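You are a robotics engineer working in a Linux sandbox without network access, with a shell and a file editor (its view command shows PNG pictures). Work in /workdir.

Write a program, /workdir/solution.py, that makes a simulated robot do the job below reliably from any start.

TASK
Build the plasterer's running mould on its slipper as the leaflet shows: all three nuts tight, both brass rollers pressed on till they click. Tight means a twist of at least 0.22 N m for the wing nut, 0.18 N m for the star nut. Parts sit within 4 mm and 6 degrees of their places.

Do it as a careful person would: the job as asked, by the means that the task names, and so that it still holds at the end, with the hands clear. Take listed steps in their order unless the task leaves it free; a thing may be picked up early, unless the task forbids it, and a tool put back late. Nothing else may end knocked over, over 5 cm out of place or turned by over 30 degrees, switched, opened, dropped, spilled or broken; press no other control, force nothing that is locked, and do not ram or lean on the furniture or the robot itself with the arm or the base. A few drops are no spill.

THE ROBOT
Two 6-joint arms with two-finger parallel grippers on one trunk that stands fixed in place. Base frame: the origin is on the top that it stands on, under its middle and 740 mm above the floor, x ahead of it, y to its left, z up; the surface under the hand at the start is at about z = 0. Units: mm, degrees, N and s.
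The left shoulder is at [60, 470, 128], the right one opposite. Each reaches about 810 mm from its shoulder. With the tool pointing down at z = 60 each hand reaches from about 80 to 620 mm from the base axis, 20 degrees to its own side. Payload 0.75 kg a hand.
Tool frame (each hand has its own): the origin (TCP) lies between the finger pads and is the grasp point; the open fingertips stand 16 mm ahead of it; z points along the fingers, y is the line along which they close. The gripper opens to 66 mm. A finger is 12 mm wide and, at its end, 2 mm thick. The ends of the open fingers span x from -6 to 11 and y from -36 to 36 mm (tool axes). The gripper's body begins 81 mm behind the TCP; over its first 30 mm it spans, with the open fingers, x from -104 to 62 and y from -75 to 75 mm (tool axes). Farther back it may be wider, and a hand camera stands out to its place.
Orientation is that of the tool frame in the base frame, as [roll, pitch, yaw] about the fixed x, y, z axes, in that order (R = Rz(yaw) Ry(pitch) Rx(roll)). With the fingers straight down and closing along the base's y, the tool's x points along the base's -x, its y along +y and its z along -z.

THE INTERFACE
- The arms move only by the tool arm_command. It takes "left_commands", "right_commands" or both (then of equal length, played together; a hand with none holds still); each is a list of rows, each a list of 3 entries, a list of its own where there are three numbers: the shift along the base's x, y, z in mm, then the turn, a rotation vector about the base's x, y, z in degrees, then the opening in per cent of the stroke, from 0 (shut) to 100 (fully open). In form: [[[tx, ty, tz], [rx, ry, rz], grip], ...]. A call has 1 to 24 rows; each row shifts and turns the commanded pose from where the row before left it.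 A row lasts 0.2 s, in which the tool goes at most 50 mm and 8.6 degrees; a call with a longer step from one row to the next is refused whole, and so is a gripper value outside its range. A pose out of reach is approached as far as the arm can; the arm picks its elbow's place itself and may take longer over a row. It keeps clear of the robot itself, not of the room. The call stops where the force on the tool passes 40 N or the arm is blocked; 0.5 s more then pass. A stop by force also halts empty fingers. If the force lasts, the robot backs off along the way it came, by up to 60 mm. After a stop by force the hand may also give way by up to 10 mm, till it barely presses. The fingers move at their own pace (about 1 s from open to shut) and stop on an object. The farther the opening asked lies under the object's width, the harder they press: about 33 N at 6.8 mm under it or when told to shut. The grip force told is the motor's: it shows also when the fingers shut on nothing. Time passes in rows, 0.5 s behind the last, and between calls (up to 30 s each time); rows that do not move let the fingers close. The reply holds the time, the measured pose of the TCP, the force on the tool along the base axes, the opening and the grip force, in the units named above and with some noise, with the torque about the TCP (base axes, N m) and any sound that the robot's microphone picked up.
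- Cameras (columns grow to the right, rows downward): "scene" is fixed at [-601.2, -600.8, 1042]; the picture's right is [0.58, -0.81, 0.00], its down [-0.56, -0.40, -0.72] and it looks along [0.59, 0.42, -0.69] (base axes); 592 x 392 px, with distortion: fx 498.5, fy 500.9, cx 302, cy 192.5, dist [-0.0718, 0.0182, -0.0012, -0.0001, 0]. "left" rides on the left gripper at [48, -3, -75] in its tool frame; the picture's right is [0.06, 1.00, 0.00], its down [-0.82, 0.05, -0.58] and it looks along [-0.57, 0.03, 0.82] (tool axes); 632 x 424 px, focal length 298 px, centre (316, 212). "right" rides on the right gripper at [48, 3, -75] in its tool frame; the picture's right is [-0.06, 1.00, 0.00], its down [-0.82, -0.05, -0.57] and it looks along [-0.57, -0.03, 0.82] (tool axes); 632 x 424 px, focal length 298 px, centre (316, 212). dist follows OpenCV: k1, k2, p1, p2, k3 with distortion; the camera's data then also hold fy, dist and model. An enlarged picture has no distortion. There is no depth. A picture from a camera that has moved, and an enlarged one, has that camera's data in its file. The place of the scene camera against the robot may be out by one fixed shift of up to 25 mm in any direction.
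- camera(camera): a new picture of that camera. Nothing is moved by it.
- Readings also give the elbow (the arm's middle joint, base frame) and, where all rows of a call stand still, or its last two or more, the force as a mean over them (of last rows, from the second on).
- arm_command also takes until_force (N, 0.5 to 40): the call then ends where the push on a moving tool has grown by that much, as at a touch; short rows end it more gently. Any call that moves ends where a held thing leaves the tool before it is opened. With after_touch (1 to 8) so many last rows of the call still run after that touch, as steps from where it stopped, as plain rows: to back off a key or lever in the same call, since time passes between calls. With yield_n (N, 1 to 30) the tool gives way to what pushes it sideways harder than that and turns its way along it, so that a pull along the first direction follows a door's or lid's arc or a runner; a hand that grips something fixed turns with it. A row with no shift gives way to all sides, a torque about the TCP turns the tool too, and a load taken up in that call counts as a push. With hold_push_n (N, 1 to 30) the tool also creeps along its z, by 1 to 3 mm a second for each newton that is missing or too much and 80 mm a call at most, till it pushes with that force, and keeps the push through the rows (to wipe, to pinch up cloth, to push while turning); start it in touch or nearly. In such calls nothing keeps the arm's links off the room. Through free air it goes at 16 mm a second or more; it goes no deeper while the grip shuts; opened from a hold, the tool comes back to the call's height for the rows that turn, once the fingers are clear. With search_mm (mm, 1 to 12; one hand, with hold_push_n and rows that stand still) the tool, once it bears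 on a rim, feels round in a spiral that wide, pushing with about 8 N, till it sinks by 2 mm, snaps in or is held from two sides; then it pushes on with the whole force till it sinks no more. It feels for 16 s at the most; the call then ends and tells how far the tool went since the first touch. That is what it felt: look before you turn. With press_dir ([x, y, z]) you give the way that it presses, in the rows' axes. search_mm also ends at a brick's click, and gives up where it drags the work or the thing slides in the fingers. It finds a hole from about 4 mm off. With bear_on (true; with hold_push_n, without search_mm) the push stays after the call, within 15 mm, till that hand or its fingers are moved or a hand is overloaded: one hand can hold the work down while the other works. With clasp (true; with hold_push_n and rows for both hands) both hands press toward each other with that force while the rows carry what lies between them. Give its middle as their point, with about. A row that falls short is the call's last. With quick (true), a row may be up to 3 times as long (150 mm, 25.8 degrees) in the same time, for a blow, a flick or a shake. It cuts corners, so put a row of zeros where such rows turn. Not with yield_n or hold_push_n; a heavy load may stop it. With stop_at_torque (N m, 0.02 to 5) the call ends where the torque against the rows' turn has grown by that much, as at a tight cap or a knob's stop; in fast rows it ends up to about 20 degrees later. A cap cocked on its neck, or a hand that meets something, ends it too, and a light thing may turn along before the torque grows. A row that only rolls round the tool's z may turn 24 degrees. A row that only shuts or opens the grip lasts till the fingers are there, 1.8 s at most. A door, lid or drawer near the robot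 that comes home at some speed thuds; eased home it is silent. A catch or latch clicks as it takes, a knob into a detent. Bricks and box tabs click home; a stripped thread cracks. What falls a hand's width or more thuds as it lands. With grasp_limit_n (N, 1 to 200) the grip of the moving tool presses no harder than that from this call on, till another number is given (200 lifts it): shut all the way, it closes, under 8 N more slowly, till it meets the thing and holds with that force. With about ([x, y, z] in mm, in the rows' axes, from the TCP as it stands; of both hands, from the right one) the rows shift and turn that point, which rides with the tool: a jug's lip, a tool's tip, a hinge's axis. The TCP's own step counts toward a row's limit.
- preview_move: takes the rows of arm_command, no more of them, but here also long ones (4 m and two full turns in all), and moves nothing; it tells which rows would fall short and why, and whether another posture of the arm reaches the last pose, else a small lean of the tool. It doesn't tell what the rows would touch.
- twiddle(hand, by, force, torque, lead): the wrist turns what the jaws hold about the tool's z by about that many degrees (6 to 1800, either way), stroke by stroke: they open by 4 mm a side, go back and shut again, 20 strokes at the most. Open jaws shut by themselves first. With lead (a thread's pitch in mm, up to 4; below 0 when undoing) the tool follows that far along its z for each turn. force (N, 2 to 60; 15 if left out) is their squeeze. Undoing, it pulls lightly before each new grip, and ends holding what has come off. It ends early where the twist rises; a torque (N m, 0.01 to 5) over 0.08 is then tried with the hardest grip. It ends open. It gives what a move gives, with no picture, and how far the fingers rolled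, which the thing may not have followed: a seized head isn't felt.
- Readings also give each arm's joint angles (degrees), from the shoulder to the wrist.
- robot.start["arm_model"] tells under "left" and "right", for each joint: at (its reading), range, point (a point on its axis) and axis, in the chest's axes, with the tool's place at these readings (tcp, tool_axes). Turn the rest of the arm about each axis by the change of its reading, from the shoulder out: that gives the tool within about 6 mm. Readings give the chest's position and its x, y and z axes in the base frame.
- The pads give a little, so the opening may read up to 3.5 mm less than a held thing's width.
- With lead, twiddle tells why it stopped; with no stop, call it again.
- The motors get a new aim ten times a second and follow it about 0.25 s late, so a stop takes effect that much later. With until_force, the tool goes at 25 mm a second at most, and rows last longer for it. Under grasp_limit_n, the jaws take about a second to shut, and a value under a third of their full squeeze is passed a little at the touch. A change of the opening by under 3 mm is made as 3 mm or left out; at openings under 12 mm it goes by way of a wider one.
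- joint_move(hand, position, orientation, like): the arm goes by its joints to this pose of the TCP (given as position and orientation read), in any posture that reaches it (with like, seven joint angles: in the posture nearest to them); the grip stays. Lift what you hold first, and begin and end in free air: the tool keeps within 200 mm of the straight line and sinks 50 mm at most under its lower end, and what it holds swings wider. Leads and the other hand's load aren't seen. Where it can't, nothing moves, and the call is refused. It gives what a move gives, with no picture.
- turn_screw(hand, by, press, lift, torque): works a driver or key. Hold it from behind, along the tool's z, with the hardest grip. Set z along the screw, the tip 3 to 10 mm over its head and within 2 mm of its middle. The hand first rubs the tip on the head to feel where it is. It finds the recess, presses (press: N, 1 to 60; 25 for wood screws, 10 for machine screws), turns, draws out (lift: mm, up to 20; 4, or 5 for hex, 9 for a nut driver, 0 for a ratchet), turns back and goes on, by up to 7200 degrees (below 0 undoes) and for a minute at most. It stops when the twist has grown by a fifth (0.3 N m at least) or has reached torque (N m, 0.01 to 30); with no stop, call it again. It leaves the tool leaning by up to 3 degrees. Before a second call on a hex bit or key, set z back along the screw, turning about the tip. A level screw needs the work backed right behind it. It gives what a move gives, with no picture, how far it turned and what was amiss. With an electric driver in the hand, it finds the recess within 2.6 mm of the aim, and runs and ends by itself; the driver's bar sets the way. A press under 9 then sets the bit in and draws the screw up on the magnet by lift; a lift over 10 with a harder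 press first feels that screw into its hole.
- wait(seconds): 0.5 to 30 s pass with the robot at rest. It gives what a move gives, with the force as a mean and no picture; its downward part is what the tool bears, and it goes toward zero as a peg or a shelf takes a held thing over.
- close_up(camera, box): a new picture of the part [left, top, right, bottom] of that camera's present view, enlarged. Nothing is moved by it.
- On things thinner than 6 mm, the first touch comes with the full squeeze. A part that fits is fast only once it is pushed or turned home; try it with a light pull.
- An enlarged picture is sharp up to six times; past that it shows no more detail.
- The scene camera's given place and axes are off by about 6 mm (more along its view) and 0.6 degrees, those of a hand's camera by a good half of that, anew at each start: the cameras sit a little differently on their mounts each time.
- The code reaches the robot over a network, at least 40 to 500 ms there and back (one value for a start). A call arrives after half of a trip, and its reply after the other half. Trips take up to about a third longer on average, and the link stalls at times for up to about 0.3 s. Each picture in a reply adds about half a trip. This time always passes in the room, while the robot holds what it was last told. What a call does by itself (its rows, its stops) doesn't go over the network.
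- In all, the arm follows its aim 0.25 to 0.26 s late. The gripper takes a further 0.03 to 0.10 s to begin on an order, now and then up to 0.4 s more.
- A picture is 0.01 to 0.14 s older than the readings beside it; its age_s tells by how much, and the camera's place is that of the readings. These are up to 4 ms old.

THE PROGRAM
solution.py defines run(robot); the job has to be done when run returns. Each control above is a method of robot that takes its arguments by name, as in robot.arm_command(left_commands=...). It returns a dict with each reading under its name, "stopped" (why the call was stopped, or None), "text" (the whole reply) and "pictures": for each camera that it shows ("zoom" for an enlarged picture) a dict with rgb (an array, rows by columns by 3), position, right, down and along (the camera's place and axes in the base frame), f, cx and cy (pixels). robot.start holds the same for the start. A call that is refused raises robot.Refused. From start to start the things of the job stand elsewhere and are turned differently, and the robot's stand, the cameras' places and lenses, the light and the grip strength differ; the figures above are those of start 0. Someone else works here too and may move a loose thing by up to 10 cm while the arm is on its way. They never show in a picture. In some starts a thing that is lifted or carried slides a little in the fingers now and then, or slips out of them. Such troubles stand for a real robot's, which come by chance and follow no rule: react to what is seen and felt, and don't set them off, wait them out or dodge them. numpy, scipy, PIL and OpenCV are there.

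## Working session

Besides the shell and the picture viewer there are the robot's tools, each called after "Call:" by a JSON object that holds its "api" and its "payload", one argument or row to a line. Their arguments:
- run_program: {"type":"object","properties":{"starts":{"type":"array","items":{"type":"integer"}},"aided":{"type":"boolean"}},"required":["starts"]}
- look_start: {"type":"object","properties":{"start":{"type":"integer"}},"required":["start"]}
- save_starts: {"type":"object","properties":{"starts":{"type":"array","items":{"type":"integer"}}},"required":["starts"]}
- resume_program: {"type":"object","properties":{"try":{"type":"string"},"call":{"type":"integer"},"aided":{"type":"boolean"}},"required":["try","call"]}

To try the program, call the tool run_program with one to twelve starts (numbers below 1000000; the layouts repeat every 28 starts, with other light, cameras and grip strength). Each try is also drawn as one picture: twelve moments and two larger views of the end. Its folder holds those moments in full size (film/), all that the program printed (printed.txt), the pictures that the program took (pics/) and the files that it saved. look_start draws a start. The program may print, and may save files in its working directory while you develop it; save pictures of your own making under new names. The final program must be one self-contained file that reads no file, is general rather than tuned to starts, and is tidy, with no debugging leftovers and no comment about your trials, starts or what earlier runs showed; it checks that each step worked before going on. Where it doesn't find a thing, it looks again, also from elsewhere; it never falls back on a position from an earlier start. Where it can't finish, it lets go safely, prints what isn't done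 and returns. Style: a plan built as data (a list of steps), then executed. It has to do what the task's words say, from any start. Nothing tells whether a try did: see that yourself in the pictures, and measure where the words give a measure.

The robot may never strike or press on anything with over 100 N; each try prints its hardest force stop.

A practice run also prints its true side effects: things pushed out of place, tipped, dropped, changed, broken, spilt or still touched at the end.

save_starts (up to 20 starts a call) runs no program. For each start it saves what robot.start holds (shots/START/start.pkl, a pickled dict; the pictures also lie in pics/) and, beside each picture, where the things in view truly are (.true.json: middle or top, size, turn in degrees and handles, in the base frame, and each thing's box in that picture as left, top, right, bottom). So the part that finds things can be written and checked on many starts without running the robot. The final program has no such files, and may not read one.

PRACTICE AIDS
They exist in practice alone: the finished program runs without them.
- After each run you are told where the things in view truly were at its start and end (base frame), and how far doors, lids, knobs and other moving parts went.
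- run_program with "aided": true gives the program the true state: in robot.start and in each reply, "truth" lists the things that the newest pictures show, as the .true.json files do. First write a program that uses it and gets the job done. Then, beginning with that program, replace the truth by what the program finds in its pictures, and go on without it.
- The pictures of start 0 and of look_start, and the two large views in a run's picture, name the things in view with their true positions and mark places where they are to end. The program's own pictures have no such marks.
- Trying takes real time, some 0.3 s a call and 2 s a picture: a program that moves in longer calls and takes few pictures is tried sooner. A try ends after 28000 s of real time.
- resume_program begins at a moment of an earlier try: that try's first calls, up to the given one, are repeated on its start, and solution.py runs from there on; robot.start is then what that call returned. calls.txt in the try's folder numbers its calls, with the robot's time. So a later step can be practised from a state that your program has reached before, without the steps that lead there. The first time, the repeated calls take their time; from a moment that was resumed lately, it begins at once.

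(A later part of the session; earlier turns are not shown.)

```bash
cd /workdir && cat src/e_arm.py src/f_cell.py
```

```text
# ---------------------------------------------------------------- an arm

class Trouble(Exception):
    """A step didn't go as planned; the things named with it have to be found anew."""

    def __init__(self, text, *lost):
        super().__init__(text)
        self.lost = lost


OPEN = 66.1
PADS, FINGERTIPS = np.array([3.15, 0.0, 10.5]), np.array([3.15, 0.0, 15.5])
JOINT_ERROR = (1.0, 1.0, 1.0, 2.5, 2.5, 2.5)
BASE_ERROR = (4.0, 3.0, 1.5)
DRIFT = np.array([0.8, 0.8, 0.8, 0.2, 0.2, 0.2])
STIFFNESS = np.array([43.0, 265.0, 227.0, 10.4, 37.0, 10.4])
MOUNT_ERROR = (3.5, 3.5, 3.5, 0.35, 0.35, 0.35)
HAND_SKIN, LINK_SKIN = skin(HAND, 12), skin(LINK, 24)
FINGER_SKIN = np.vstack([skin(finger_shape(8)[0::4], 4.5), skin(finger_shape(8), 10)])


def finger_skin(opening):
    return FINGER_SKIN + np.outer(np.sign(FINGER_SKIN[:, 1]), Y) * (opening - 8) / 2


def give(q):
    """How far each joint's aim lies off its reading by gravity, and how much more either way by friction."""
    forearm = np.sin(np.radians(q[1] + q[2]))
    sag = -np.array([0, 0.97 * np.sin(np.radians(q[1] + 31)) + 0.33 * forearm, 0.39 * forearm, 0, 0, 0])
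    return sag, np.array([0.16, 0.11 + 0.64 * abs(sag[1]), 0.48, 0.13, 0.19, 0.14])


def reading(reply, side):
    axes = Rotation.from_euler("xyz", reply[side + "_orientation"], degrees=True).as_matrix()
    return pose(reply[side + "_position"], axes)


class Arm:
    """An arm: where it truly is for its readings, and how to get it somewhere in spite of its friction."""

    def __init__(self, cell, side):
        self.cell, self.side, self.belief = cell, side, cell.belief
        self.sign = 1 if side == "left" else -1
        self.shoulder = np.array([60.0, 470.0 * self.sign, 128.0])
        self.errors = np.zeros(15)
        self.slots = self.belief.enrol(self, np.r_[JOINT_ERROR, BASE_ERROR, DRIFT])
        start = cell.robot.start
        self.read = reading(start, side)
        self.q = inverse(self.shoulder, self.read)
        self.aim = inverse(self.shoulder, pose(self.read[:3, 3] + 5 * Z, downward(0)))
        self.doubt = np.full(6, 0.05)
        self.opening = self.grip = OPEN
        self.load, self.clamp, self.short = None, 0.0, False
        self.fingers = Body(self.belief, "fingers", finger_shape(OPEN))
        self.fingers.put(self, self.pose, np.zeros(6))
        self.view = Picture(start["pictures"][side])
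        self.mount = inv(self.read) @ self.view.told
        self.camera = Body(self.belief, "camera", [])
        self.camera.put(self, self.pose @ self.mount, MOUNT_ERROR)

    def chain(self, q):
        T, points, axes = forward(self.shoulder + self.errors[6:9], q + self.errors[:6])
        return T @ nudge(self.errors[9:]), points, axes

    @property
    def pose(self):
        return self.chain(self.q)[0]

    def joints(self, T):
        """The readings at which the tool truly has this pose."""
        return inverse(self.shoulder + self.errors[6:9], T @ inv(nudge(self.errors[9:]))) - self.errors[:6]

    def rows(self):
        T, points, axes = self.chain(self.q)
        rows = np.zeros((6, len(self.belief.cov)))
        rows[:, self.slots] = np.c_[np.radians(np.c_[np.cross(points, axes), axes].T), np.eye(6)[:, :3], twists(T)]
        return rows

    def correct(self, step):
        self.errors += step

    def links(self, q):
        """The poses of the tool, the forearm and the upper arm."""
        T, points, axes = self.chain(q)
        poses = [T]
        for a, b in ((points[2], points[3]), (points[1], points[2])):
            poses.append(pose(a, np.c_[unit(b - a), axes[1], np.cross(unit(b - a), axes[1])]))
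        return poses

    def spare(self, q, opening):
        """How far the hand stays outside the zone that the robot keeps clear round its own shoulder."""
        T = forward(self.shoulder, q)[0]
        if norm(T[:2, 3] - self.shoulder[:2]) > 330:
            return 100.0
        points = at(T, np.vstack([finger_skin(opening), HAND_SKIN]))
        out = np.linalg.norm(points[:, :2] - self.shoulder[:2], axis=1)
        return float(np.hypot(out, 1.33 * (points[:, 2] - 47).clip(0)).min() - 109)

    def pivot(self):
        """An upright frame between the pads, with its y the way they close."""
        return flat(*at(self.pose, PADS), heading_of(self.pose))

    def shapes(self):
        tool, forearm, upper = self.links(self.q)
        return [(self.fingers.solids, tool), (HAND, tool), (LINK, forearm), (LINK, upper)]

    def note(self, read, opening=None):
        """Take a new reading. What was learnt of the error near the last pose fades with the way gone."""
        step = step_of(inv(self.read) @ read)
        keep = np.exp(-norm(step[:3]) / 500 - norm(step[3:]) / 150)
        drift = slice(self.slots.stop - 6, self.slots.stop)
        self.errors[9:] *= keep
        self.belief.cov[drift] *= keep
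        self.belief.cov[:, drift] *= keep
        self.belief.cov[drift, drift] += np.diag(DRIFT ** 2 * (1 - keep ** 2))
        self.read, self.q = read, inverse(self.shoulder, read)
        if opening is not None and opening != self.opening:
            self.opening, self.fingers.solids = opening, finger_shape(opening)

    def snap(self, box=None):
        robot = self.cell.robot
        reply = robot.camera(camera=self.side) if box is None else robot.close_up(camera=self.side, box=box)
        picture = Picture(reply["pictures"][self.side if box is None else "zoom"])
        self.note(picture.told @ inv(self.mount))
        return picture

    def send(self, rows, **options):
        """Play (shift, turn) rows at the present grip; gives the last reply."""
        share = float(np.clip(100 * self.grip / OPEN, 0, 100))
        rows = [[[float(v) for v in shift], [float(v) for v in spin], share] for shift, spin in rows]
        for done in range(0, len(rows), 24):
            reply = self.cell.call("arm_command", **{self.side + "_commands": rows[done:done + 24]}, **options)
            if reply["stopped"]:
                break
        self.short = "out of reach" in reply["text"]
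        for arm in self.cell.arms if reply["stopped"] else [self] * self.short:
            arm.aim, arm.doubt = arm.q + give(arm.q)[0] * (not reply["stopped"]), np.full(6, 0.5)
        if self.load is not None and (self.opening < 0.6 * self.clamp - 1 or "left the tool" in str(reply["stopped"])):
            thing, self.load = self.load, None
            raise Trouble("the %s slipped out of the fingers" % thing.name, thing)
        return reply

    def pause(self, rows=1, **options):
        return self.send([(np.zeros(3), np.zeros(3))] * rows, **options)

    def set_grip(self, width, **options):
        self.grip = width
        return self.pause(**options)

    def strain(self, force, point):
        """The degrees by which each joint's aim has to lead for a force at a point of the tool's frame."""
        T, points, axes = self.chain(self.q)
        return np.degrees(np.cross(axes, at(T, point) - points) @ force / 1000 / STIFFNESS)

    def follow(self, path, pace=30.0, free=True, push=np.zeros(6), **options):
        """Go through joint readings, leading each joint by its sag, its friction and a push.
        A free move shows where the robot's aim really lies."""
        last, aims, way = self.q, [self.aim], np.zeros(6)
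        for q in path:
            going = np.abs(q - last) > 0.05
            way = np.where(going, np.sign(q - last), way)
            last = np.where(going, q, last)
            sag, play = give(q)
            aims.append(q + sag + way * (play - 0.04) + push)
        poses = [forward(self.shoulder, aims[0])[0]]
        for a, b in zip(aims, aims[1:]):
            count = int(np.abs(b - a).max() > 0.005)
            new = []
            while count:
                new = [forward(self.shoulder, a + (b - a) * k / count)[0] for k in range(1, count + 1)]
                steps = np.array([step_of(inv(A) @ B) for A, B in zip(poses[-1:] + new, new)])
                excess = max(np.linalg.norm(steps[:, :3], axis=1).max() / pace, np.linalg.norm(steps[:, 3:], axis=1).max() / 8.3)
                if excess <= 1:
                    break
                count = int(count * excess) + 1
            poses += new
        self.aim = aims[-1]
        before = poses[max(len(poses) - 2, 0)]
        easing = (0.55, 0.87) if norm(before[:3, 3] - poses[-1][:3, 3]) > 14 else ()
        poses = (poses[:-1] or poses) + [blend(before, poses[-1], share) for share in easing] + poses[-1:]
        reply = self.send([(B[:3, 3] - A[:3, 3], turn_of(B[:3, :3] @ A[:3, :3].T)) for A, B in zip(poses, poses[1:])], **options)
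        self.doubt += 0.001 + 0.0003 * np.abs(aims[-1] - aims[0]).max()
        if free and not reply["stopped"] and not self.short:
            miss = self.q - path[-1]
            gain = self.doubt / (self.doubt + 0.035) * ((way != 0) | (np.abs(miss) > 0.15))
            self.aim = self.aim + gain * np.clip(miss, -2, 2)
            self.doubt = self.doubt * (1 - gain) + 0.1 * miss ** 2 * (np.abs(miss) > 0.5)
        return reply

    def bear(self, force, point=FINGERTIPS):
        """Push with a force from where the hand stands; with none, it stands easy."""
        lead = self.strain(np.array(force, float), point)
        lead += np.clip(4 * lead, -1, 1) * give(self.q)[1]
        return self.follow([self.q], free=False, push=lead)

    def roll(self, by, rate=23.0, **options):
        """Turn the hand round its own axis by the last joint alone."""
        count, axis = int(abs(by) / rate) + 1, forward(self.shoulder, self.aim)[0][:3, 2]
        self.aim = self.aim + np.eye(6)[5] * by
        return self.send([(np.zeros(3), axis * by / count)] * count, **options)

    def straight(self, T, spacing=8.0):
        """Joint readings along the straight way to a pose."""
        start = self.pose
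        step = step_of(inv(start) @ T)
        count = int(max(norm(step[:3]) / spacing, norm(step[3:]) / 6)) + 1
        return [np.clip(self.joints(blend(start, T, k / count)), JOINT_LOW, JOINT_HIGH) for k in range(1, count + 1)]

    def line(self, T, pace=12.0, **options):
        return self.follow(self.straight(T, 0.8 * pace), pace + 8, **options)

    def settle(self, T, within=0.8, point=(0, 0, 8), tries=8):
        """Ease a point of the tool's frame to where the pose has it; tells whether it got there."""
        for left in range(tries, -1, -1):
            miss = at(T, point) - at(self.pose, point)
            if norm(miss * (1, 1, 0.6)) < within and norm(turn_of(T[:3, :3] @ self.pose[:3, :3].T)) < 0.5 + within:
                return True
            if left:
                self.line(T)
        return False


# ---------------------------------------------------------------- the work cell

SHAPES = {"slipper": slipper_shape(), "stock": stock_shape(), "template": template_shape(), "brace": brace_shape(),
          "washer": washer_shape(), "wing nut": wing_shape(), "star nut": star_shape(), "roller": roller_shape(),
          "tray": tray_shape(), "socket": socket_shape(), "hanger": hanger_shape(), "leaflet": leaflet_shape()}
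SKINS = {kind: skin(solids, 30 if kind == "leaflet" else 7) for kind, solids in SHAPES.items()}
PAIRED = ("brace", "washer", "wing nut", "roller")
SIZE_ERROR = 0.4
EXTENTS = {kind: np.median(np.ptp(points, axis=0)) for kind, points in SKINS.items()}
BOUNDS_AHEAD, BOUNDS_ASIDE, ELBOW_ASIDE = 616.0, 646.0, 621.0
TRUNK = (trunk_shape(), np.eye(4))


class Cell:
    """The robot among the things: looking at them, and moving between them without touching any."""

    def __init__(self, robot):
        self.robot, self.belief, self.rng = robot, Belief(), np.random.default_rng(0)
        self.left, self.right = self.arms = Arm(self, "left"), Arm(self, "right")
        self.things = [Body(self.belief, kind, solids) for kind, solids in SHAPES.items()
                       for _ in range(2 if kind in PAIRED else 1)]
        for arm in self.arms:
            self.fit(arm.view, arm, arm.fingers)

    def all(self, kind):
        return [thing for thing in self.things if thing.name == kind]

    def one(self, kind):
        return self.all(kind)[0]

    def other(self, arm):
        return self.right if arm is self.left else self.left

    def call(self, control, **arguments):
        reply = getattr(self.robot, control)(**arguments)
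        for arm in self.arms:
            arm.note(reading(reply, arm.side), reply[arm.side + "_opening"])
        return reply

    def around(self, arm, *skip):
        """The shapes of all that is in an arm's way."""
        return ([thing.shape for thing in self.things if thing.known and thing not in skip]
                + self.other(arm).shapes() + [TRUNK])

    def landmarks(self, thing):
        """The larger things near a thing, which show where a camera is."""
        return [body for body in self.things if body.name in ("slipper", "tray", "stock", "brace")
                and body is not thing and body.known and not isinstance(body.parent, Arm)
                and norm(body.pose[:3, 3] - thing.pose[:3, 3]) < 200]

    # ---- looking

    def backdrop(self, arm, thing):
        """All else that an arm's camera sees besides a thing."""
        return self.around(arm, thing) + ([] if thing is arm.fingers else [arm.fingers.shape])

    def measure(self, picture, arm, thing, slack=0.0, hint=0.0, more=()):
        """Match a thing, and more solids with it, in a picture.
        A slack is covariance that widens the search, a hint is information that narrows it."""
        sight = at(inv(thing.pose), arm.camera.pose[:3, 3]) * SIZE_ERROR / EXTENTS.get(thing.name, 400)
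        spread = self.belief.spread(thing, arm.camera) + slack
        spread[:3, :3] += np.outer(sight, sight)
        narrowed = np.linalg.inv(np.linalg.inv(spread) + hint)
        body = thing.solids + list(more), thing.pose
        return match(picture, arm.camera.pose, body, self.backdrop(arm, thing), narrowed, self.rng), spread

    def fit(self, picture, arm, thing, slack=None):
        """Learn a thing's pose from a picture. True if it is seen, False if it is missed, None if it is out of sight.
        With a slack it is also looked for that much farther off. A load shows the same each time, so it is learnt only twice."""
        found, spread = self.measure(picture, arm, thing)
        if found is None or found.count < 15:
            return None
        surprise = found.step @ np.linalg.solve(spread, found.step)
        good = found.quality >= 0.6 and surprise < min(6 + found.count / 8, 20)
        if slack is not None and (not good or found.quality < 0.8):
            frame = arm.pivot() if thing is arm.load else None
            wider, wide = self.measure(picture, arm, thing, thing.doubt(slack, frame))
            if (wider is not None and wider.count >= 15 and wider.quality >= 0.6
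                    and wider.quality * wider.count > (1.15 if good else 0.9) * found.quality * found.count):
                thing.loosen(slack, frame)
                found, spread, good = wider, wide, True
        if good and (thing is not arm.load or thing.looks < 2):
            self.belief.learn(thing, arm.camera, spread, found)
            thing.looks += 1
        return good

    def frame(self, arm, points):
        """The box of a hand camera's view round some points; None where enlarging would gain little."""
        p = at(inv(arm.camera.pose), points)
        size = arm.view.size.astype(float)
        pixels = arm.view.project(arm.camera.pose, points)[0]
        share = max((np.ptp(pixels, axis=0) / size).max() * 1.25, arm.view.f / np.median(p[:, 2]) / 5.5, 1 / 6)
        if share > 0.8 or p[:, 2].min() < 20:
            return None
        middle = np.clip((pixels.min(0) + pixels.max(0)) / 2, size * share / 2, size * (1 - share / 2))
        return [int(v) for v in np.r_[middle - size * share / 2, middle + size * share / 2]]

    def look(self, arm, things, points=None, slacks={}):
        """Take a picture, enlarged round the points if given, and fit the things in it: the sure and plain ones first."""
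        picture = arm.snap(None if points is None else self.frame(arm, points))

        def rank(thing):
            return thing in slacks, -len(Outline(picture, arm.camera.pose, thing.shape, self.backdrop(arm, thing), 12).points)

        things = sorted((thing for thing in things if thing.known), key=rank)
        return {thing: self.fit(picture, arm, thing, slacks.get(thing)) for thing in things}

    # ---- keeping clear

    def room(self, arm, path, obstacles, opening=None, load=None, within=25.0, floor=0.0):
        """The least gaps that an arm keeps along joint readings: of fingers and load, of the rest, and to its shoulder."""
        opening = arm.opening if opening is None else opening
        tips = np.vstack([finger_skin(opening)] + ([] if load is None else [load]))
        poses = [arm.links(q) for q in path]
        groups = (np.vstack([at(p[0], tips) for p in poses]),
                  np.vstack([at(p[0], HAND_SKIN) for p in poses] + [at(p[1], LINK_SKIN) for p in poses]))
        fingers, rest = (min(gaps(points, obstacles, within).min(), points[:, 2].min() - floor) for points in groups)
        swing, lift = np.radians(np.array(path)[:, :2].T)
        elbow = arm.shoulder[1] + UPPER_ARM[2] * np.sin(lift) * np.sin(swing)
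        walls = min(BOUNDS_AHEAD - groups[1][:, 0].max(), BOUNDS_ASIDE - np.abs(groups[1][:, 1]).max(), ELBOW_ASIDE - np.abs(elbow).max())
        return np.array([fingers, min(rest, walls), 9 + min(arm.spare(q, opening) for q in path)])

    def sweep(self, arm, a, b):
        count = int(np.abs((b - a) * (9, 9, 6, 5, 5, 2)).sum() / 14) + 2
        return np.linspace(a, b, count)

    def raised(self, arm, q):
        """Ways of getting higher from a posture: straight up, or by the shoulder alone."""
        T, ways = arm.chain(q)[0], [(0.0, q)]
        for rise in (25, 50, 80, 115, 155, 200, 260):
            up = arm.joints(moved(T, Z * rise))
            if joint_room(up) > -0.1 and np.abs(up - q).max() < 75:
                ways.append((rise, up))
            swung = q - np.eye(6)[1] * np.degrees(rise / max(norm(T[:2, 3] - arm.shoulder[:2]), 200))
            if joint_room(swung) > -0.1:
                ways.append((1.3 * rise + 10, swung))
        return ways

    def route(self, arm, goal):
        """Joint readings that lead to the goal clear of everything, as low as can be; None if there are none."""
        obstacles = self.around(arm, arm.load)
        load = None if arm.load is None else at(arm.load.local, SKINS[arm.load.name])
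        start = np.clip(arm.q, JOINT_LOW, JOINT_HIGH)
        wanted = np.array([14.0, 16.0, 20.0])
        ends = [np.minimum(self.room(arm, [q], obstacles, load=load) - 1.5, wanted) for q in (start, goal)]
        known = {}

        def clear(a, b, least):
            key = (a.tobytes(), b.tobytes(), least.tobytes())
            if key not in known:
                steps = self.sweep(arm, a, b)
                known[key] = all((self.room(arm, steps[k::4], obstacles, load=load, within=16) >= least).all()
                                 for k in (2, 0, 1, 3) if len(steps) > k)
            return known[key]

        pairs = sorted(((ra + rb, a, b) for ra, a in self.raised(arm, start) for rb, b in self.raised(arm, goal)),
                       key=lambda pair: pair[0])
        for margin in (wanted, 0.4 * wanted):
            for rise, a, b in pairs:
                least = np.minimum(margin, np.minimum(ends[0] if a is start else margin, ends[1] if b is goal else margin))
                if norm((b - a) * (9, 9, 6, 5, 5, 2)) > 90:
                    least = np.maximum(least, 0.6 * margin)
                if clear(start, a, np.minimum(ends[0], margin)) and clear(b, goal, np.minimum(ends[1], margin)) and clear(a, b, least):
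                    return [a, b, goal]
        for _ in range(150):
            _, a, b = pairs[self.rng.integers(len(pairs))]
            via = np.clip((a + b) / 2 + self.rng.normal(size=6) * (15, 15, 20, 25, 25, 25) - (0, 12, 0, 0, 0, 0), JOINT_LOW, JOINT_HIGH)
            least = np.minimum(0.5 * wanted, np.minimum(*ends))
            if all(clear(p, q, least) for p, q in ((start, a), (b, goal), (a, via), (via, b))):
                return [a, via, b, goal]
        return None

    def travel(self, arm, T):
        goal = np.clip(arm.joints(T), JOINT_LOW, JOINT_HIGH)
        path = self.route(arm, goal)
        if path is None and not self.parked(self.other(arm)):
            self.park(self.other(arm))
            path = self.route(arm, goal)
        if path is None:
            raise Trouble("the %s arm has no clear way" % arm.side)
        reply = arm.follow(path)
        if reply["stopped"] or norm(arm.pose[:3, 3] - T[:3, 3]) > 25:
            near = [thing for thing in self.things if thing.name in PAIRED + ("star nut",) and thing.known
                    and thing.parent is None and norm((thing.pose - arm.pose)[:3, 3]) < 150]
            raise Trouble("the %s arm was held up on its way" % arm.side, *near)

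    def home(self, arm):
        return pose((330, 400 * arm.sign, 300), downward(-30 * arm.sign))

    def parked(self, arm):
        return norm(arm.pose[:3, 3] - self.home(arm)[:3, 3]) < 40

    def park(self, arm):
        if not self.parked(arm):
            path = self.route(arm, arm.joints(self.home(arm)))
            if path is None:
                raise Trouble("the %s arm can't get out of the way" % arm.side)
            arm.follow(path)

    def reaches(self, arm, T, margin=1.5):
        """Whether the robot itself finds a pose clear of its own body, with a margin to spare."""
        q = arm.joints(T)
        if arm.spare(q, arm.opening) > 16.5 + margin:
            return True
        sag, play = give(q)
        aim = q + sag + play * np.sign(q - arm.joints(moved(T, Z * 5)))
        poses = [forward(arm.shoulder, a)[0] for a in np.linspace(arm.aim, aim, 5)]
        poses[-1] = moved(poses[-1], unit((arm.shoulder - poses[-1][:3, 3]) * (1, 1, 0)) * margin)
        rows = [[[float(v) for v in B[:3, 3] - A[:3, 3]], [float(v) for v in turn_of(B[:3, :3] @ A[:3, :3].T)], 100.0]
                for A, B in zip(poses, poses[1:])]
        return "4" not in self.robot.preview_move(**{arm.side + "_commands": rows})["text"].split("(")[0]

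    def viewpoints(self, arm, points, distance, slopes=(25, 40, 55, 70, 85), liking=lambda ray: 0.0):
        """Tool poses from which a hand's camera sees some points, the best first."""
        points = np.atleast_2d(points)
        middle, obstacles, rated = points.mean(0), self.around(arm, arm.load), []
        for heading in range(0, 360, 15):
            for slope in slopes:
                ray = turn(Z * heading) @ turn(Y * slope) @ X
                for far in (distance, 1.3 * distance):
                    for axes, cost in ((downward(heading, slope - 55), 0.0), (downward(heading + 180, 125 - slope), 0.3)):
                        T = pose(middle - far * ray - axes @ arm.camera.local[:3, 3], axes)
                        q = arm.joints(T)
                        if joint_room(q) > 1 and q[2] > 30 and T[2, 3] > 35:
                            cost += far / distance + np.abs(q - arm.q).max() / 300 + abs(q[3]) / 150 - liking(ray)
                            rated.append((cost, len(rated), T, q))
        best = []
        for cost, _, T, q in sorted(rated)[:90]:
            eye = at(T, arm.camera.local[:3, 3])
            depth = cast(obstacles + [(arm.fingers.solids, T)], eye, unit(points - eye))[0]
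            hidden = (depth < np.linalg.norm(points - eye, axis=1) - 14).mean()
            if hidden < 0.7 and self.room(arm, [q], obstacles).min() >= 20:
                best.append((cost + 4 * hidden, len(best), T))
            if len(best) >= 12:
                break
        return [T for _, _, T in sorted(best)]

    def go_and_see(self, arm, points, distance, **wishes):
        for T in self.viewpoints(arm, points, distance, **wishes)[:4]:
            if self.route(arm, arm.joints(T)) is not None and self.reaches(arm, T):
                self.travel(arm, T)
                arm.pause(2)
                return True
        return False
```

```bash
cd /workdir && cat src/f_scout.py src/d_belief.py
```

```text
# ---------------------------------------------------------------- finding things

# Mean and scatter of the tints by which stuffs are told apart at first sight, and the stuffs that look alike.
HUES = {BENCH: ((0.16, -0.28, 5.1), (0.05, 0.08, 0.3)), WOOD: ((0.42, -0.36, 4.6), (0.09, 0.1, 0.45)),
        STEEL: ((0.04, -0.07, 5.0), (0.08, 0.09, 0.45)), GREEN: ((-0.14, -0.18, 4.6), (0.06, 0.07, 0.6)),
        BRASS: ((0.27, -0.85, 4.8), (0.2, 0.3, 0.6)), BLACK: ((0.06, -0.05, 3.7), (0.07, 0.08, 0.6))}
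ALIKE = np.array([BENCH, WOOD, WOOD, STEEL, STEEL, GREEN, BRASS, BLACK, BLACK, BLACK, STEEL, STEEL])
LOOKS = {"slipper": (WOOD,), "tray": (GREEN,), "leaflet": (STEEL,), "stock": (WOOD, GREEN), "template": (STEEL, GREEN),
         "brace": (WOOD,), "star nut": (BLACK, STEEL), "roller": (BRASS,), "washer": (STEEL,), "wing nut": (STEEL,)}
HOLDERS = {"stock": ("socket", 22.0), "template": ("hanger", 14.0)}
SYMMETRY = {"washer": 10, "roller": 10, "wing nut": 180, "star nut": 60}
PEGS = np.array([(-28.0, 40.0, 18.0), (-28.0, -40.0, 18.0)])
WORKSPACE = np.array([(-70.0, -520.0), (550.0, 520.0)])
MIRRORING, ROUND = ("washer", "wing nut"), ("washer", "roller")
GLOSS = {"washer": 1.0, "wing nut": 1.0, "roller": 0.55}
FACING = ("slipper", "tray", "leaflet")
# Poses of the left hand, above all things, to look round from: x, y, z, heading and lean. The right one's mirror them.
FIRST_VIEWS = [(260, 280, 310, 180, -5), (270, 200, 310, -110, 0), (250, 300, 310, -35, -10)]
VIEW_RANGE = (160, 90, 310, -180, -30), (380, 340, 330, 180, 10)
SPOTS = np.array([(x, y, 10.0) for x in range(-50, 441, 20) for y in range(-420, 421, 20)])
ANYWHERE = (150, 150, 0.1, 0.05, 0.05, 40)


def in_workspace(points):
    return ((points[..., :2] > WORKSPACE[0]) & (points[..., :2] < WORKSPACE[1])).all(-1)


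def allowed(kind, places, headings):
    """Whether a thing may stand so: within the robot's workspace, and the large ones facing it."""
    return in_workspace(places) & (np.abs(wrap(headings)) < (60 if kind in FACING else 181))


def over(body, points):
    """Whether points are over the board that a tray or slipper is."""
    return (np.abs(at(inv(body.pose), points))[..., :2] < body.solids[0].high[:2]).all(-1)


def likeness(tint, stuffs):
    """For each pixel, the chance that it shows one of these stuffs."""
    odds = {stuff: (1 + (((tint - mean) / scatter) ** 2).sum(-1) / 8) ** -5.5 / np.prod(scatter)
            for stuff, (mean, scatter) in HUES.items()}
    return sum(odds[stuff] for stuff in stuffs) / sum(odds.values())


def strangeness(tint, expected):
    """For each pixel, how unlike it is to the others that should show the same stuff; 0 to 1."""
    usual = np.zeros_like(tint)
    for stuff in np.unique(expected):
        usual[expected == stuff] = np.median(tint[expected == stuff], 0)
    return 1 - np.exp(-(((tint - usual) / (0.12, 0.12, 0.55)) ** 2).sum(-1))


def spread_out(points, count):
    """So many of some points, each as far as can be from those before."""
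    chosen, far = [], np.linalg.norm(points - points.mean(0), axis=1)
    for _ in range(count):
        chosen.append(points[far.argmax()])
        far = np.minimum(far if len(chosen) > 1 else np.inf, np.linalg.norm(points - chosen[-1], axis=1))
    return np.array(chosen)


def pins_down(found):
    """Whether a match leaves a thing no way to slide on its support."""
    planar = found.weight[np.ix_((0, 1, 5), (0, 1, 5))] + np.diag((1e-4, 1e-4, 1e-2))
    return np.linalg.eigvalsh(np.linalg.inv(planar)[:2, :2]).max() < 0.7 ** 2


class Scout:
    """Finding the things whose places aren't known."""

    def __init__(self, cell):
        self.cell, self.credit = cell, dict.fromkeys(cell.things, 0)
        self.chances = {thing: np.ones(len(SPOTS)) for thing in cell.things}

    def missing(self, kinds=LOOKS):
        return [thing for kind in kinds for thing in self.cell.all(kind) if not thing.placed]

    def sought(self):
        """The missing things that can be looked for: small ones only once all that they may lie on is known."""
        return [thing for thing in self.missing() if thing.name not in SYMMETRY or len(self.supports(thing.name)) == 2]

    def odds(self, thing):
        """How likely a missing thing is to be at each spot."""
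        tray, odds = self.cell.one("tray"), self.chances[thing]
        if thing.name in MIRRORING and tray.known:
            odds = odds * (1 + 100 * over(tray, SPOTS))
        return odds / odds.sum()

    def supports(self, kind):
        return [body for body in map(self.cell.one, ("tray", "slipper")) if body.known and kind in SYMMETRY]

    def stances(self, kind, places):
        """The poses in which a thing rests at some (x, y, heading). A washer may sit on a peg or lean against it."""
        T = np.tile(np.eye(4), (len(places), 1, 1))
        T[:, :3, :3] = Rotation.from_rotvec(places[:, 2:] * Z, degrees=True).as_matrix()
        T[:, :2, 3], T[:, 2, 3] = places[:, :2], HOLDERS.get(kind, (None, 0.0))[1]
        for body in self.supports(kind):
            T[over(body, T[:, :3, 3]), 2, 3] = body.solids[0].high[2]
            for peg in at(body.pose, PEGS) if (kind, body.name) == ("washer", "tray") else ():
                away = (T[:, :3, 3] - peg) * (1, 1, 0)
                far = np.linalg.norm(away, axis=1)
                leans = far < 17.6
                tilt = np.interp(far[leans], (11.5, 13.5, 15.1, 17.6), (38, 33, 30, 26.4))
                T[leans, :3, :3] = Rotation.from_rotvec(np.cross(Z, unit(away[leans])) * tilt[:, None], degrees=True).as_matrix()
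                T[leans, :3, 3] += unit(away[leans]) * (11.5 - far[leans, None]).clip(0) + np.outer(11.25 * np.sin(np.radians(tilt)), Z)
                T[far < 6] = pose(peg)
        return T

    def propose(self, picture, arm, kind, stride=3):
        """Poses in which a thing would best account for colours that nothing known accounts for: (score, pose)."""
        cell, camera, rng = self.cell, arm.camera.pose, self.cell.rng
        grid = np.stack(np.meshgrid(*(np.arange(1, n, stride) for n in picture.size)), -1)
        rays = picture.rays(camera, grid.reshape(-1, 2))
        depth, _, stuff, _ = cast(cell.around(arm) + [arm.fingers.shape], camera[:3, 3], rays)
        robot = cv2.dilate(np.uint8(stuff == ROBOT).reshape(grid.shape[:2]), np.ones((5, 5))).ravel() > 0
        tint, explained = tints(picture.smooth[1::stride, 1::stride]).reshape(-1, 3), np.isin(ALIKE[stuff], LOOKS[kind]) | robot
        own = 0 if kind in MIRRORING else np.clip(1.6 * likeness(tint, LOOKS[kind]) - 0.1, 0, 1)
        own = np.minimum(own + GLOSS.get(kind, 0) * strangeness(tint, stuff), 1)
        ground = picture.on_level(camera, grid.reshape(-1, 2), 0)
        explained |= (stuff == BENCH) & ~in_workspace(ground)
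        value, own = (2 * own - 1) * ~explained, own * np.where(explained, 0.3, 1.0)
        holder, foot = HOLDERS.get(kind, (None, 0.0))
        points = SKINS[kind] if holder is None else np.vstack([SKINS[kind], SKINS[holder]])
        points, size = spread_out(points, 60), np.ptp(points, axis=0).max()
        points += unit(points.mean(0) - points) * min(size / 25, 5)
        circle = np.array([turn(Z * a)[:2, 0] for a in range(0, 360, 20)])

        def rate(places):
            T = self.stances(kind, places)
            pixels, far = picture.project(camera, points @ T[:, :3, :3].transpose(0, 2, 1) + T[:, None, :3, 3])
            middle = pixels.mean(1, keepdims=True)
            halo = middle + 1.3 * np.abs(pixels - middle).max((1, 2), keepdims=True) * circle
            within, round_it = ((p.clip(0, picture.size - 3) / stride).astype(int) @ (1, grid.shape[1]) for p in (pixels, halo))
            shown = picture.holds(pixels) * (far < depth[within] + 8) * (far > 20)
            score = (value[within] * shown).mean(1) - own[round_it].mean(1) * (1.0 if size < 60 else 0.3)
            return score * allowed(kind, places, places[:, 2]) * (shown.mean(1) > (0.25 if kind == "leaflet" else 0.4))

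        seeds = np.flatnonzero((value > 0.3) & (rays[:, 2] < -0.15))
        if not len(seeds):
            return []
        seeds, headings = rng.choice(seeds, 40000), rng.uniform(-180, 180, 40000)
        offsets = Rotation.from_rotvec(np.outer(headings, Z), degrees=True).apply(rng.choice(points, len(seeds)))
        heights = offsets[:, 2] + foot + 8 * (kind in SYMMETRY) * rng.random(len(seeds))
        spots = camera[:3, 3] + rays[seeds] * ((heights - camera[2, 3]) / rays[seeds, 2])[:, None] - offsets
        places = np.c_[spots[:, :2], headings]
        places = places[allowed(kind, places, headings)][:5000]
        if not len(places):
            return []
        places = places[np.argsort(-rate(places))]
        bins = np.floor(places / (size / 3, size / 3, 360 if kind in SYMMETRY else 45))
        places = places[np.sort(np.unique(bins, axis=0, return_index=True)[1])[:60]]
        for reach in (1.0, 0.7, 0.5, 0.3, 0.2, 0.1):
            trials = places[:, None] + rng.normal(size=(len(places), 16, 3)) * (size / 8, size / 8, 20) * reach
            trials[:, 0] = places
            scores = rate(trials.reshape(-1, 3)).reshape(-1, 16)
            places = trials[np.arange(len(places)), scores.argmax(1)]
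        best, solid = [], [body.shape for body in cell.things if body.known] + [TRUNK]
        for score, T in sorted(zip(scores.max(1), self.stances(kind, places)), key=lambda pair: -pair[0]):
            like = [U for _, U in best if norm(T[:3, 3] - U[:3, 3]) < size / 4
                    and abs(wrap(heading_of(T) - heading_of(U), SYMMETRY.get(kind, 360))) < 35]
            if score > 0.05 and not like and (gaps(at(T, points), solid, 1) < -2).mean() < 0.15:
                best.append((score, T))
        return best

    def suppose(self, thing, T):
        """Note a thing as standing somewhere near this pose, in its holder if it has one."""
        if thing.name in HOLDERS:
            holder = self.cell.one(HOLDERS[thing.name][0])
            holder.put(None, T, ANYWHERE)
            thing.put(holder, T, (0.7, 0.7, 0.5, 0.5, 0.5, 0.7))
        elif tilt_of(T) > 5:
            thing.put(None, T, (150, 150, 1, 3, 3, 1), pose(T[:3, 3]))
        else:
            thing.put(None, T, ANYWHERE[:5] + (0.5,) if thing.name in ROUND else ANYWHERE)

    def try_at(self, picture, arm, thing, T):
        """Match a thing near a pose without noting anything; gives the pose tried last, the match and its spread."""
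        size = np.ptp(SKINS[thing.name], axis=0).max()
        for narrow in (1.0, 0.4):
            self.suppose(thing, T)
            ray = unit(at(inv(T), arm.camera.pose[:3, 3]))
            hint = block_diag((np.eye(3) - np.outer(ray, ray)) / (2 + size / 25) ** 2, np.diag((0, 0, (15 if size < 60 else 7) ** -2.0)))
            found, spread = self.cell.measure(picture, arm, thing, hint=hint / narrow ** 2, more=thing.parent.solids if thing.parent else ())
            for body in [thing.parent] * (thing.name in HOLDERS) + [thing]:
                body.lose()
            if narrow < 1 or found is None or found.quality < 0.4 or found.count < 30:
                return T, found, spread
            seen = picture.project(arm.camera.pose, at(T, found.step[:3]))[0]
            place = np.r_[picture.on_level(arm.camera.pose, seen, T[2, 3])[:2], heading_of(T @ nudge(found.step))]
            T = self.stances(thing.name, place[None])[0]

    def spot(self, picture, arm, thing):
        """Look for a thing in a picture and note it if it is clearly there. Gives the (score, pose) that looked likely."""
        def apart(T):
            return all(norm((T - twin.pose)[:3, 3]) > 16 for twin in self.cell.all(thing.name) if twin.known)

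        likely = [(score, T) for score, T in self.propose(picture, arm, thing.name) if apart(T)]
        likely = [(score, T) for score, T in likely[:6] if score > 0.5 * likely[0][0]]
        tried = []
        for score, T in likely:
            T, found, spread = self.try_at(picture, arm, thing, T)
            log('   spot', thing.name, 'score %.2f' % score, step_of(T), found and 'q %.2f n %d' % (found.quality, found.count), found and found.step)
            telling = found is not None and found.count >= (35 if thing.name in SYMMETRY else 80) and pins_down(found)
            if telling and apart(T @ nudge(found.step)) and allowed(thing.name, T[:2, 3], heading_of(T)):
                tried.append((found.quality - 2 / found.count, len(tried), T, found, spread))
        if tried:
            quality, _, T, found, spread = max(tried)
            rivals = [other + 0.12 for other, _, U, _, _ in tried if thing.name not in PAIRED + tuple(SYMMETRY)
                      and abs(wrap(heading_of(U) - heading_of(T))) > 35]
            if quality > max([0.6 if thing.name == "tray" else 0.7] + rivals):
                self.suppose(thing, T)
                self.cell.belief.learn(thing, arm.camera, spread, found)
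                self.credit[thing] = 0
                log('   FOUND', thing.name, step_of(thing.pose))
        return likely

    def shown(self, arm, T, picture):
        """For each spot, the chance that a thing there is made out in such a picture from this tool pose."""
        camera = T @ arm.camera.local
        pixels, depth = picture.project(camera, SPOTS)
        away = SPOTS - camera[:3, 3]
        far = np.linalg.norm(away, axis=1)
        bodies = [thing.shape for thing in self.cell.things if thing.known] + [TRUNK, (arm.fingers.solids, T)]
        clear = cast(bodies, camera[:3, 3], unit(away))[0] > far - 30
        return picture.holds(pixels, 25) * (depth > 20) * clear * np.minimum(0.6 * picture.f / far, 0.8)

    def search(self, picture, arm):
        """Fit the known things in a picture, drop those that it belies, and look for the missing ones.
        Gives the places, the likeliest first, where a small one may be."""
        for thing in [thing for kind in LOOKS for thing in self.cell.all(kind) if thing.known]:
            self.credit[thing] += {True: 2, None: 0, False: -1}[self.cell.fit(picture, arm, thing)]
            if self.credit[thing] < -1 and thing.parent is not self.cell.one("slipper") and thing is not arm.load:
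                self.lose(thing)
        hints, missed = [], set()
        for thing in self.missing():
            if thing.name not in missed and thing in self.sought():
                likely = self.spot(picture, arm, thing)
                if not thing.known:
                    missed.add(thing.name)
                    nearness = [np.linalg.norm(SPOTS - T[:3, 3], axis=1) < 30 for _, T in likely]
                    hints += [(score * self.odds(thing)[near].sum(), T[:3, 3]) for (score, T), near in zip(likely, nearness)
                              if thing.name in SYMMETRY and score > (0.15 if thing.name == "roller" else 0.3)]
        shown = self.shown(arm, arm.pose, picture)
        for thing in self.missing(missed):
            self.chances[thing] *= 1 - shown
        return [place for _, place in sorted(hints, key=lambda hint: -hint[0])]

    def lose(self, thing):
        """Note that a thing isn't where it was, though likely not far off."""
        log('LOST', thing.name, step_of(thing.pose))
        self.chances[thing] = 1 + 200 * np.exp(-(np.linalg.norm((SPOTS - thing.pose[:3, 3])[:, :2], axis=1) / 90) ** 2)
        thing.lose()

    def scan(self, arm, T):
        """Search a hand's whole view from a pose, and enlarged parts of it where small things may be."""
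        cell, tray, enlarged = self.cell, self.cell.one("tray"), []
        cell.park(cell.other(arm))
        if arm.load is None and arm.grip < OPEN:
            arm.set_grip(OPEN)
        cell.travel(arm, T)
        arm.pause(2)
        picture = arm.snap()
        hints = self.search(picture, arm)
        if tray.known and self.missing(MIRRORING):
            hints.insert(0, tray.pose[:3, 3])
        for place in hints:
            wanted = any(thing.name in SYMMETRY for thing in self.sought()) and len(enlarged) < 3
            shown = picture.holds(picture.project(arm.camera.pose, place)[0], 10)
            if wanted and shown and all(norm(place - other) > 55 for other in enlarged):
                enlarged.append(place)
                self.search(arm.snap(cell.frame(arm, place + np.vstack([np.eye(3), -np.eye(3)]) * (70, 70, 20))), arm)

    @staticmethod
    def view(arm, x, y, z, heading, lean):
        return pose((x, y * arm.sign, z), downward(heading * arm.sign, lean))

    def find(self, kinds=LOOKS, views=14):
        """Look round, each time from where the most is to be hoped for, till no thing of these kinds is missing."""
        cell = self.cell
        for _ in range(views):
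            if not self.missing(kinds):
                break
            odds = sum(self.odds(thing) for thing in self.sought())
            poses = [(arm, self.view(arm, *view)) for arm in cell.arms for view in cell.rng.uniform(*VIEW_RANGE, (30, 5))]
            poses = [(arm, T) for arm, T in poses if joint_room(arm.joints(T)) > 3]
            self.scan(*max(poses, key=lambda view: odds @ self.shown(*view, view[0].view) * (0.8 if cell.parked(view[0]) else 1)))

    def survey(self):
        """Find all things, from several sides even if fewer would do, since that also shows the arms' errors."""
        cell = self.cell
        for arm in cell.arms:
            arm.line(moved(arm.pose, Z * max(310 - arm.pose[2, 3], 0)), 25)
        for arm in (cell.right, cell.left):
            for view in FIRST_VIEWS:
                self.scan(arm, self.view(arm, *view))
        self.find()


# ---------------------------------------------------------------- what is known

class Belief:
    """One Gaussian estimate of the arms' errors, the cameras' mounts and the things' poses."""

    def __init__(self):
        self.cov, self.members = np.zeros((0, 0)), []

    def enrol(self, member, spreads):
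        self.members.append(member)
        self.cov = block_diag(self.cov, np.diag(np.square(spreads)))
        return slice(len(self.cov) - len(spreads), len(self.cov))

    def between(self, body, frame):
        """How the unknowns move a body against a frame, as steps in the body's own axes."""
        return np.linalg.solve(twists(body.pose), body.rows() - (0 if frame is None else frame.rows()))

    def spread(self, body, frame, play=(0.12, 0.12, 0.12, 0.06, 0.06, 0.06)):
        rows = self.between(body, frame)
        return rows @ self.cov @ rows.T + np.diag(np.square(play))

    def learn(self, body, frame, spread, found):
        """Take in a match of the body against the frame, in rounds, since the step may be a large one."""
        rows = self.between(body, frame)
        play = spread - rows @ self.cov @ rows.T
        step = (spread - play) @ np.linalg.solve(np.eye(6) + found.weight @ spread, found.pull)
        wanted = inv(frame.pose) @ body.pose @ nudge(step)
        miss = step + play @ np.linalg.solve(np.eye(6) + found.weight @ spread, found.pull)
        for _ in range(3):
            change = self.cov @ rows.T @ np.linalg.solve(rows @ self.cov @ rows.T + play, miss)
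            for member in self.members:
                member.correct(change[member.slots])
            rows, miss = self.between(body, frame), step_of(inv(body.pose) @ frame.pose @ wanted)
        lever = self.cov @ rows.T
        self.cov -= lever @ np.linalg.solve(np.eye(6) + found.weight @ (rows @ lever + play), found.weight) @ lever.T
        self.cov = (self.cov + self.cov.T) / 2


class Body:
    """Solids that rest on the bench (no parent), on another body or in a hand."""
    looks = 0

    def __init__(self, belief, name, solids):
        self.belief, self.name, self.solids = belief, name, solids
        self.parent, self.local, self.placed = None, np.eye(4), False
        self.slots = belief.enrol(self, np.zeros(6))

    @property
    def known(self):
        return self.placed and getattr(self.parent, "known", True)

    @property
    def pose(self):
        return self.local if self.parent is None else self.parent.pose @ self.local

    @property
    def shape(self):
        return self.solids, self.pose

    def rows(self):
        rows = np.zeros((6, len(self.belief.cov))) if self.parent is None else self.parent.rows()
        rows[:, self.slots] += twists(self.pose)
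        return rows

    def correct(self, step):
        """Go by a screw motion, and leave the doubt about the pose as it was for the parent."""
        change = pose(turn(step[3:] / 2) @ step[:3], turn(step[3:]))
        self.local = self.local @ change
        carry, cov = np.linalg.solve(twists(change), twists(np.eye(4))), self.belief.cov
        cov[self.slots] = carry @ cov[self.slots]
        cov[:, self.slots] = cov[:, self.slots] @ carry.T

    def put(self, parent, T, spreads, frame=None):
        """Start afresh from this pose, unsure by the spreads along and about a frame's axes."""
        self.parent, self.placed = parent, True
        self.local = T if parent is None else inv(parent.pose) @ T
        self.belief.cov[self.slots] = self.belief.cov[:, self.slots] = 0
        self.loosen(spreads, frame)

    def lose(self):
        """Keep its pose only as a hint of where to look for it."""
        self.put(None, self.pose, np.zeros(6))
        self.placed = False

    def doubt(self, spreads, frame=None):
        """The covariance, in its own axes, of spreads along and about a frame's axes."""
        root = np.diag(np.array(spreads, float))
        if frame is not None:
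            root = np.linalg.solve(twists(self.pose), twists(frame) @ root)
        return root @ root.T

    def loosen(self, spreads, frame=None):
        self.belief.cov[self.slots, self.slots] += self.doubt(spreads, frame)
        self.looks = 0
```

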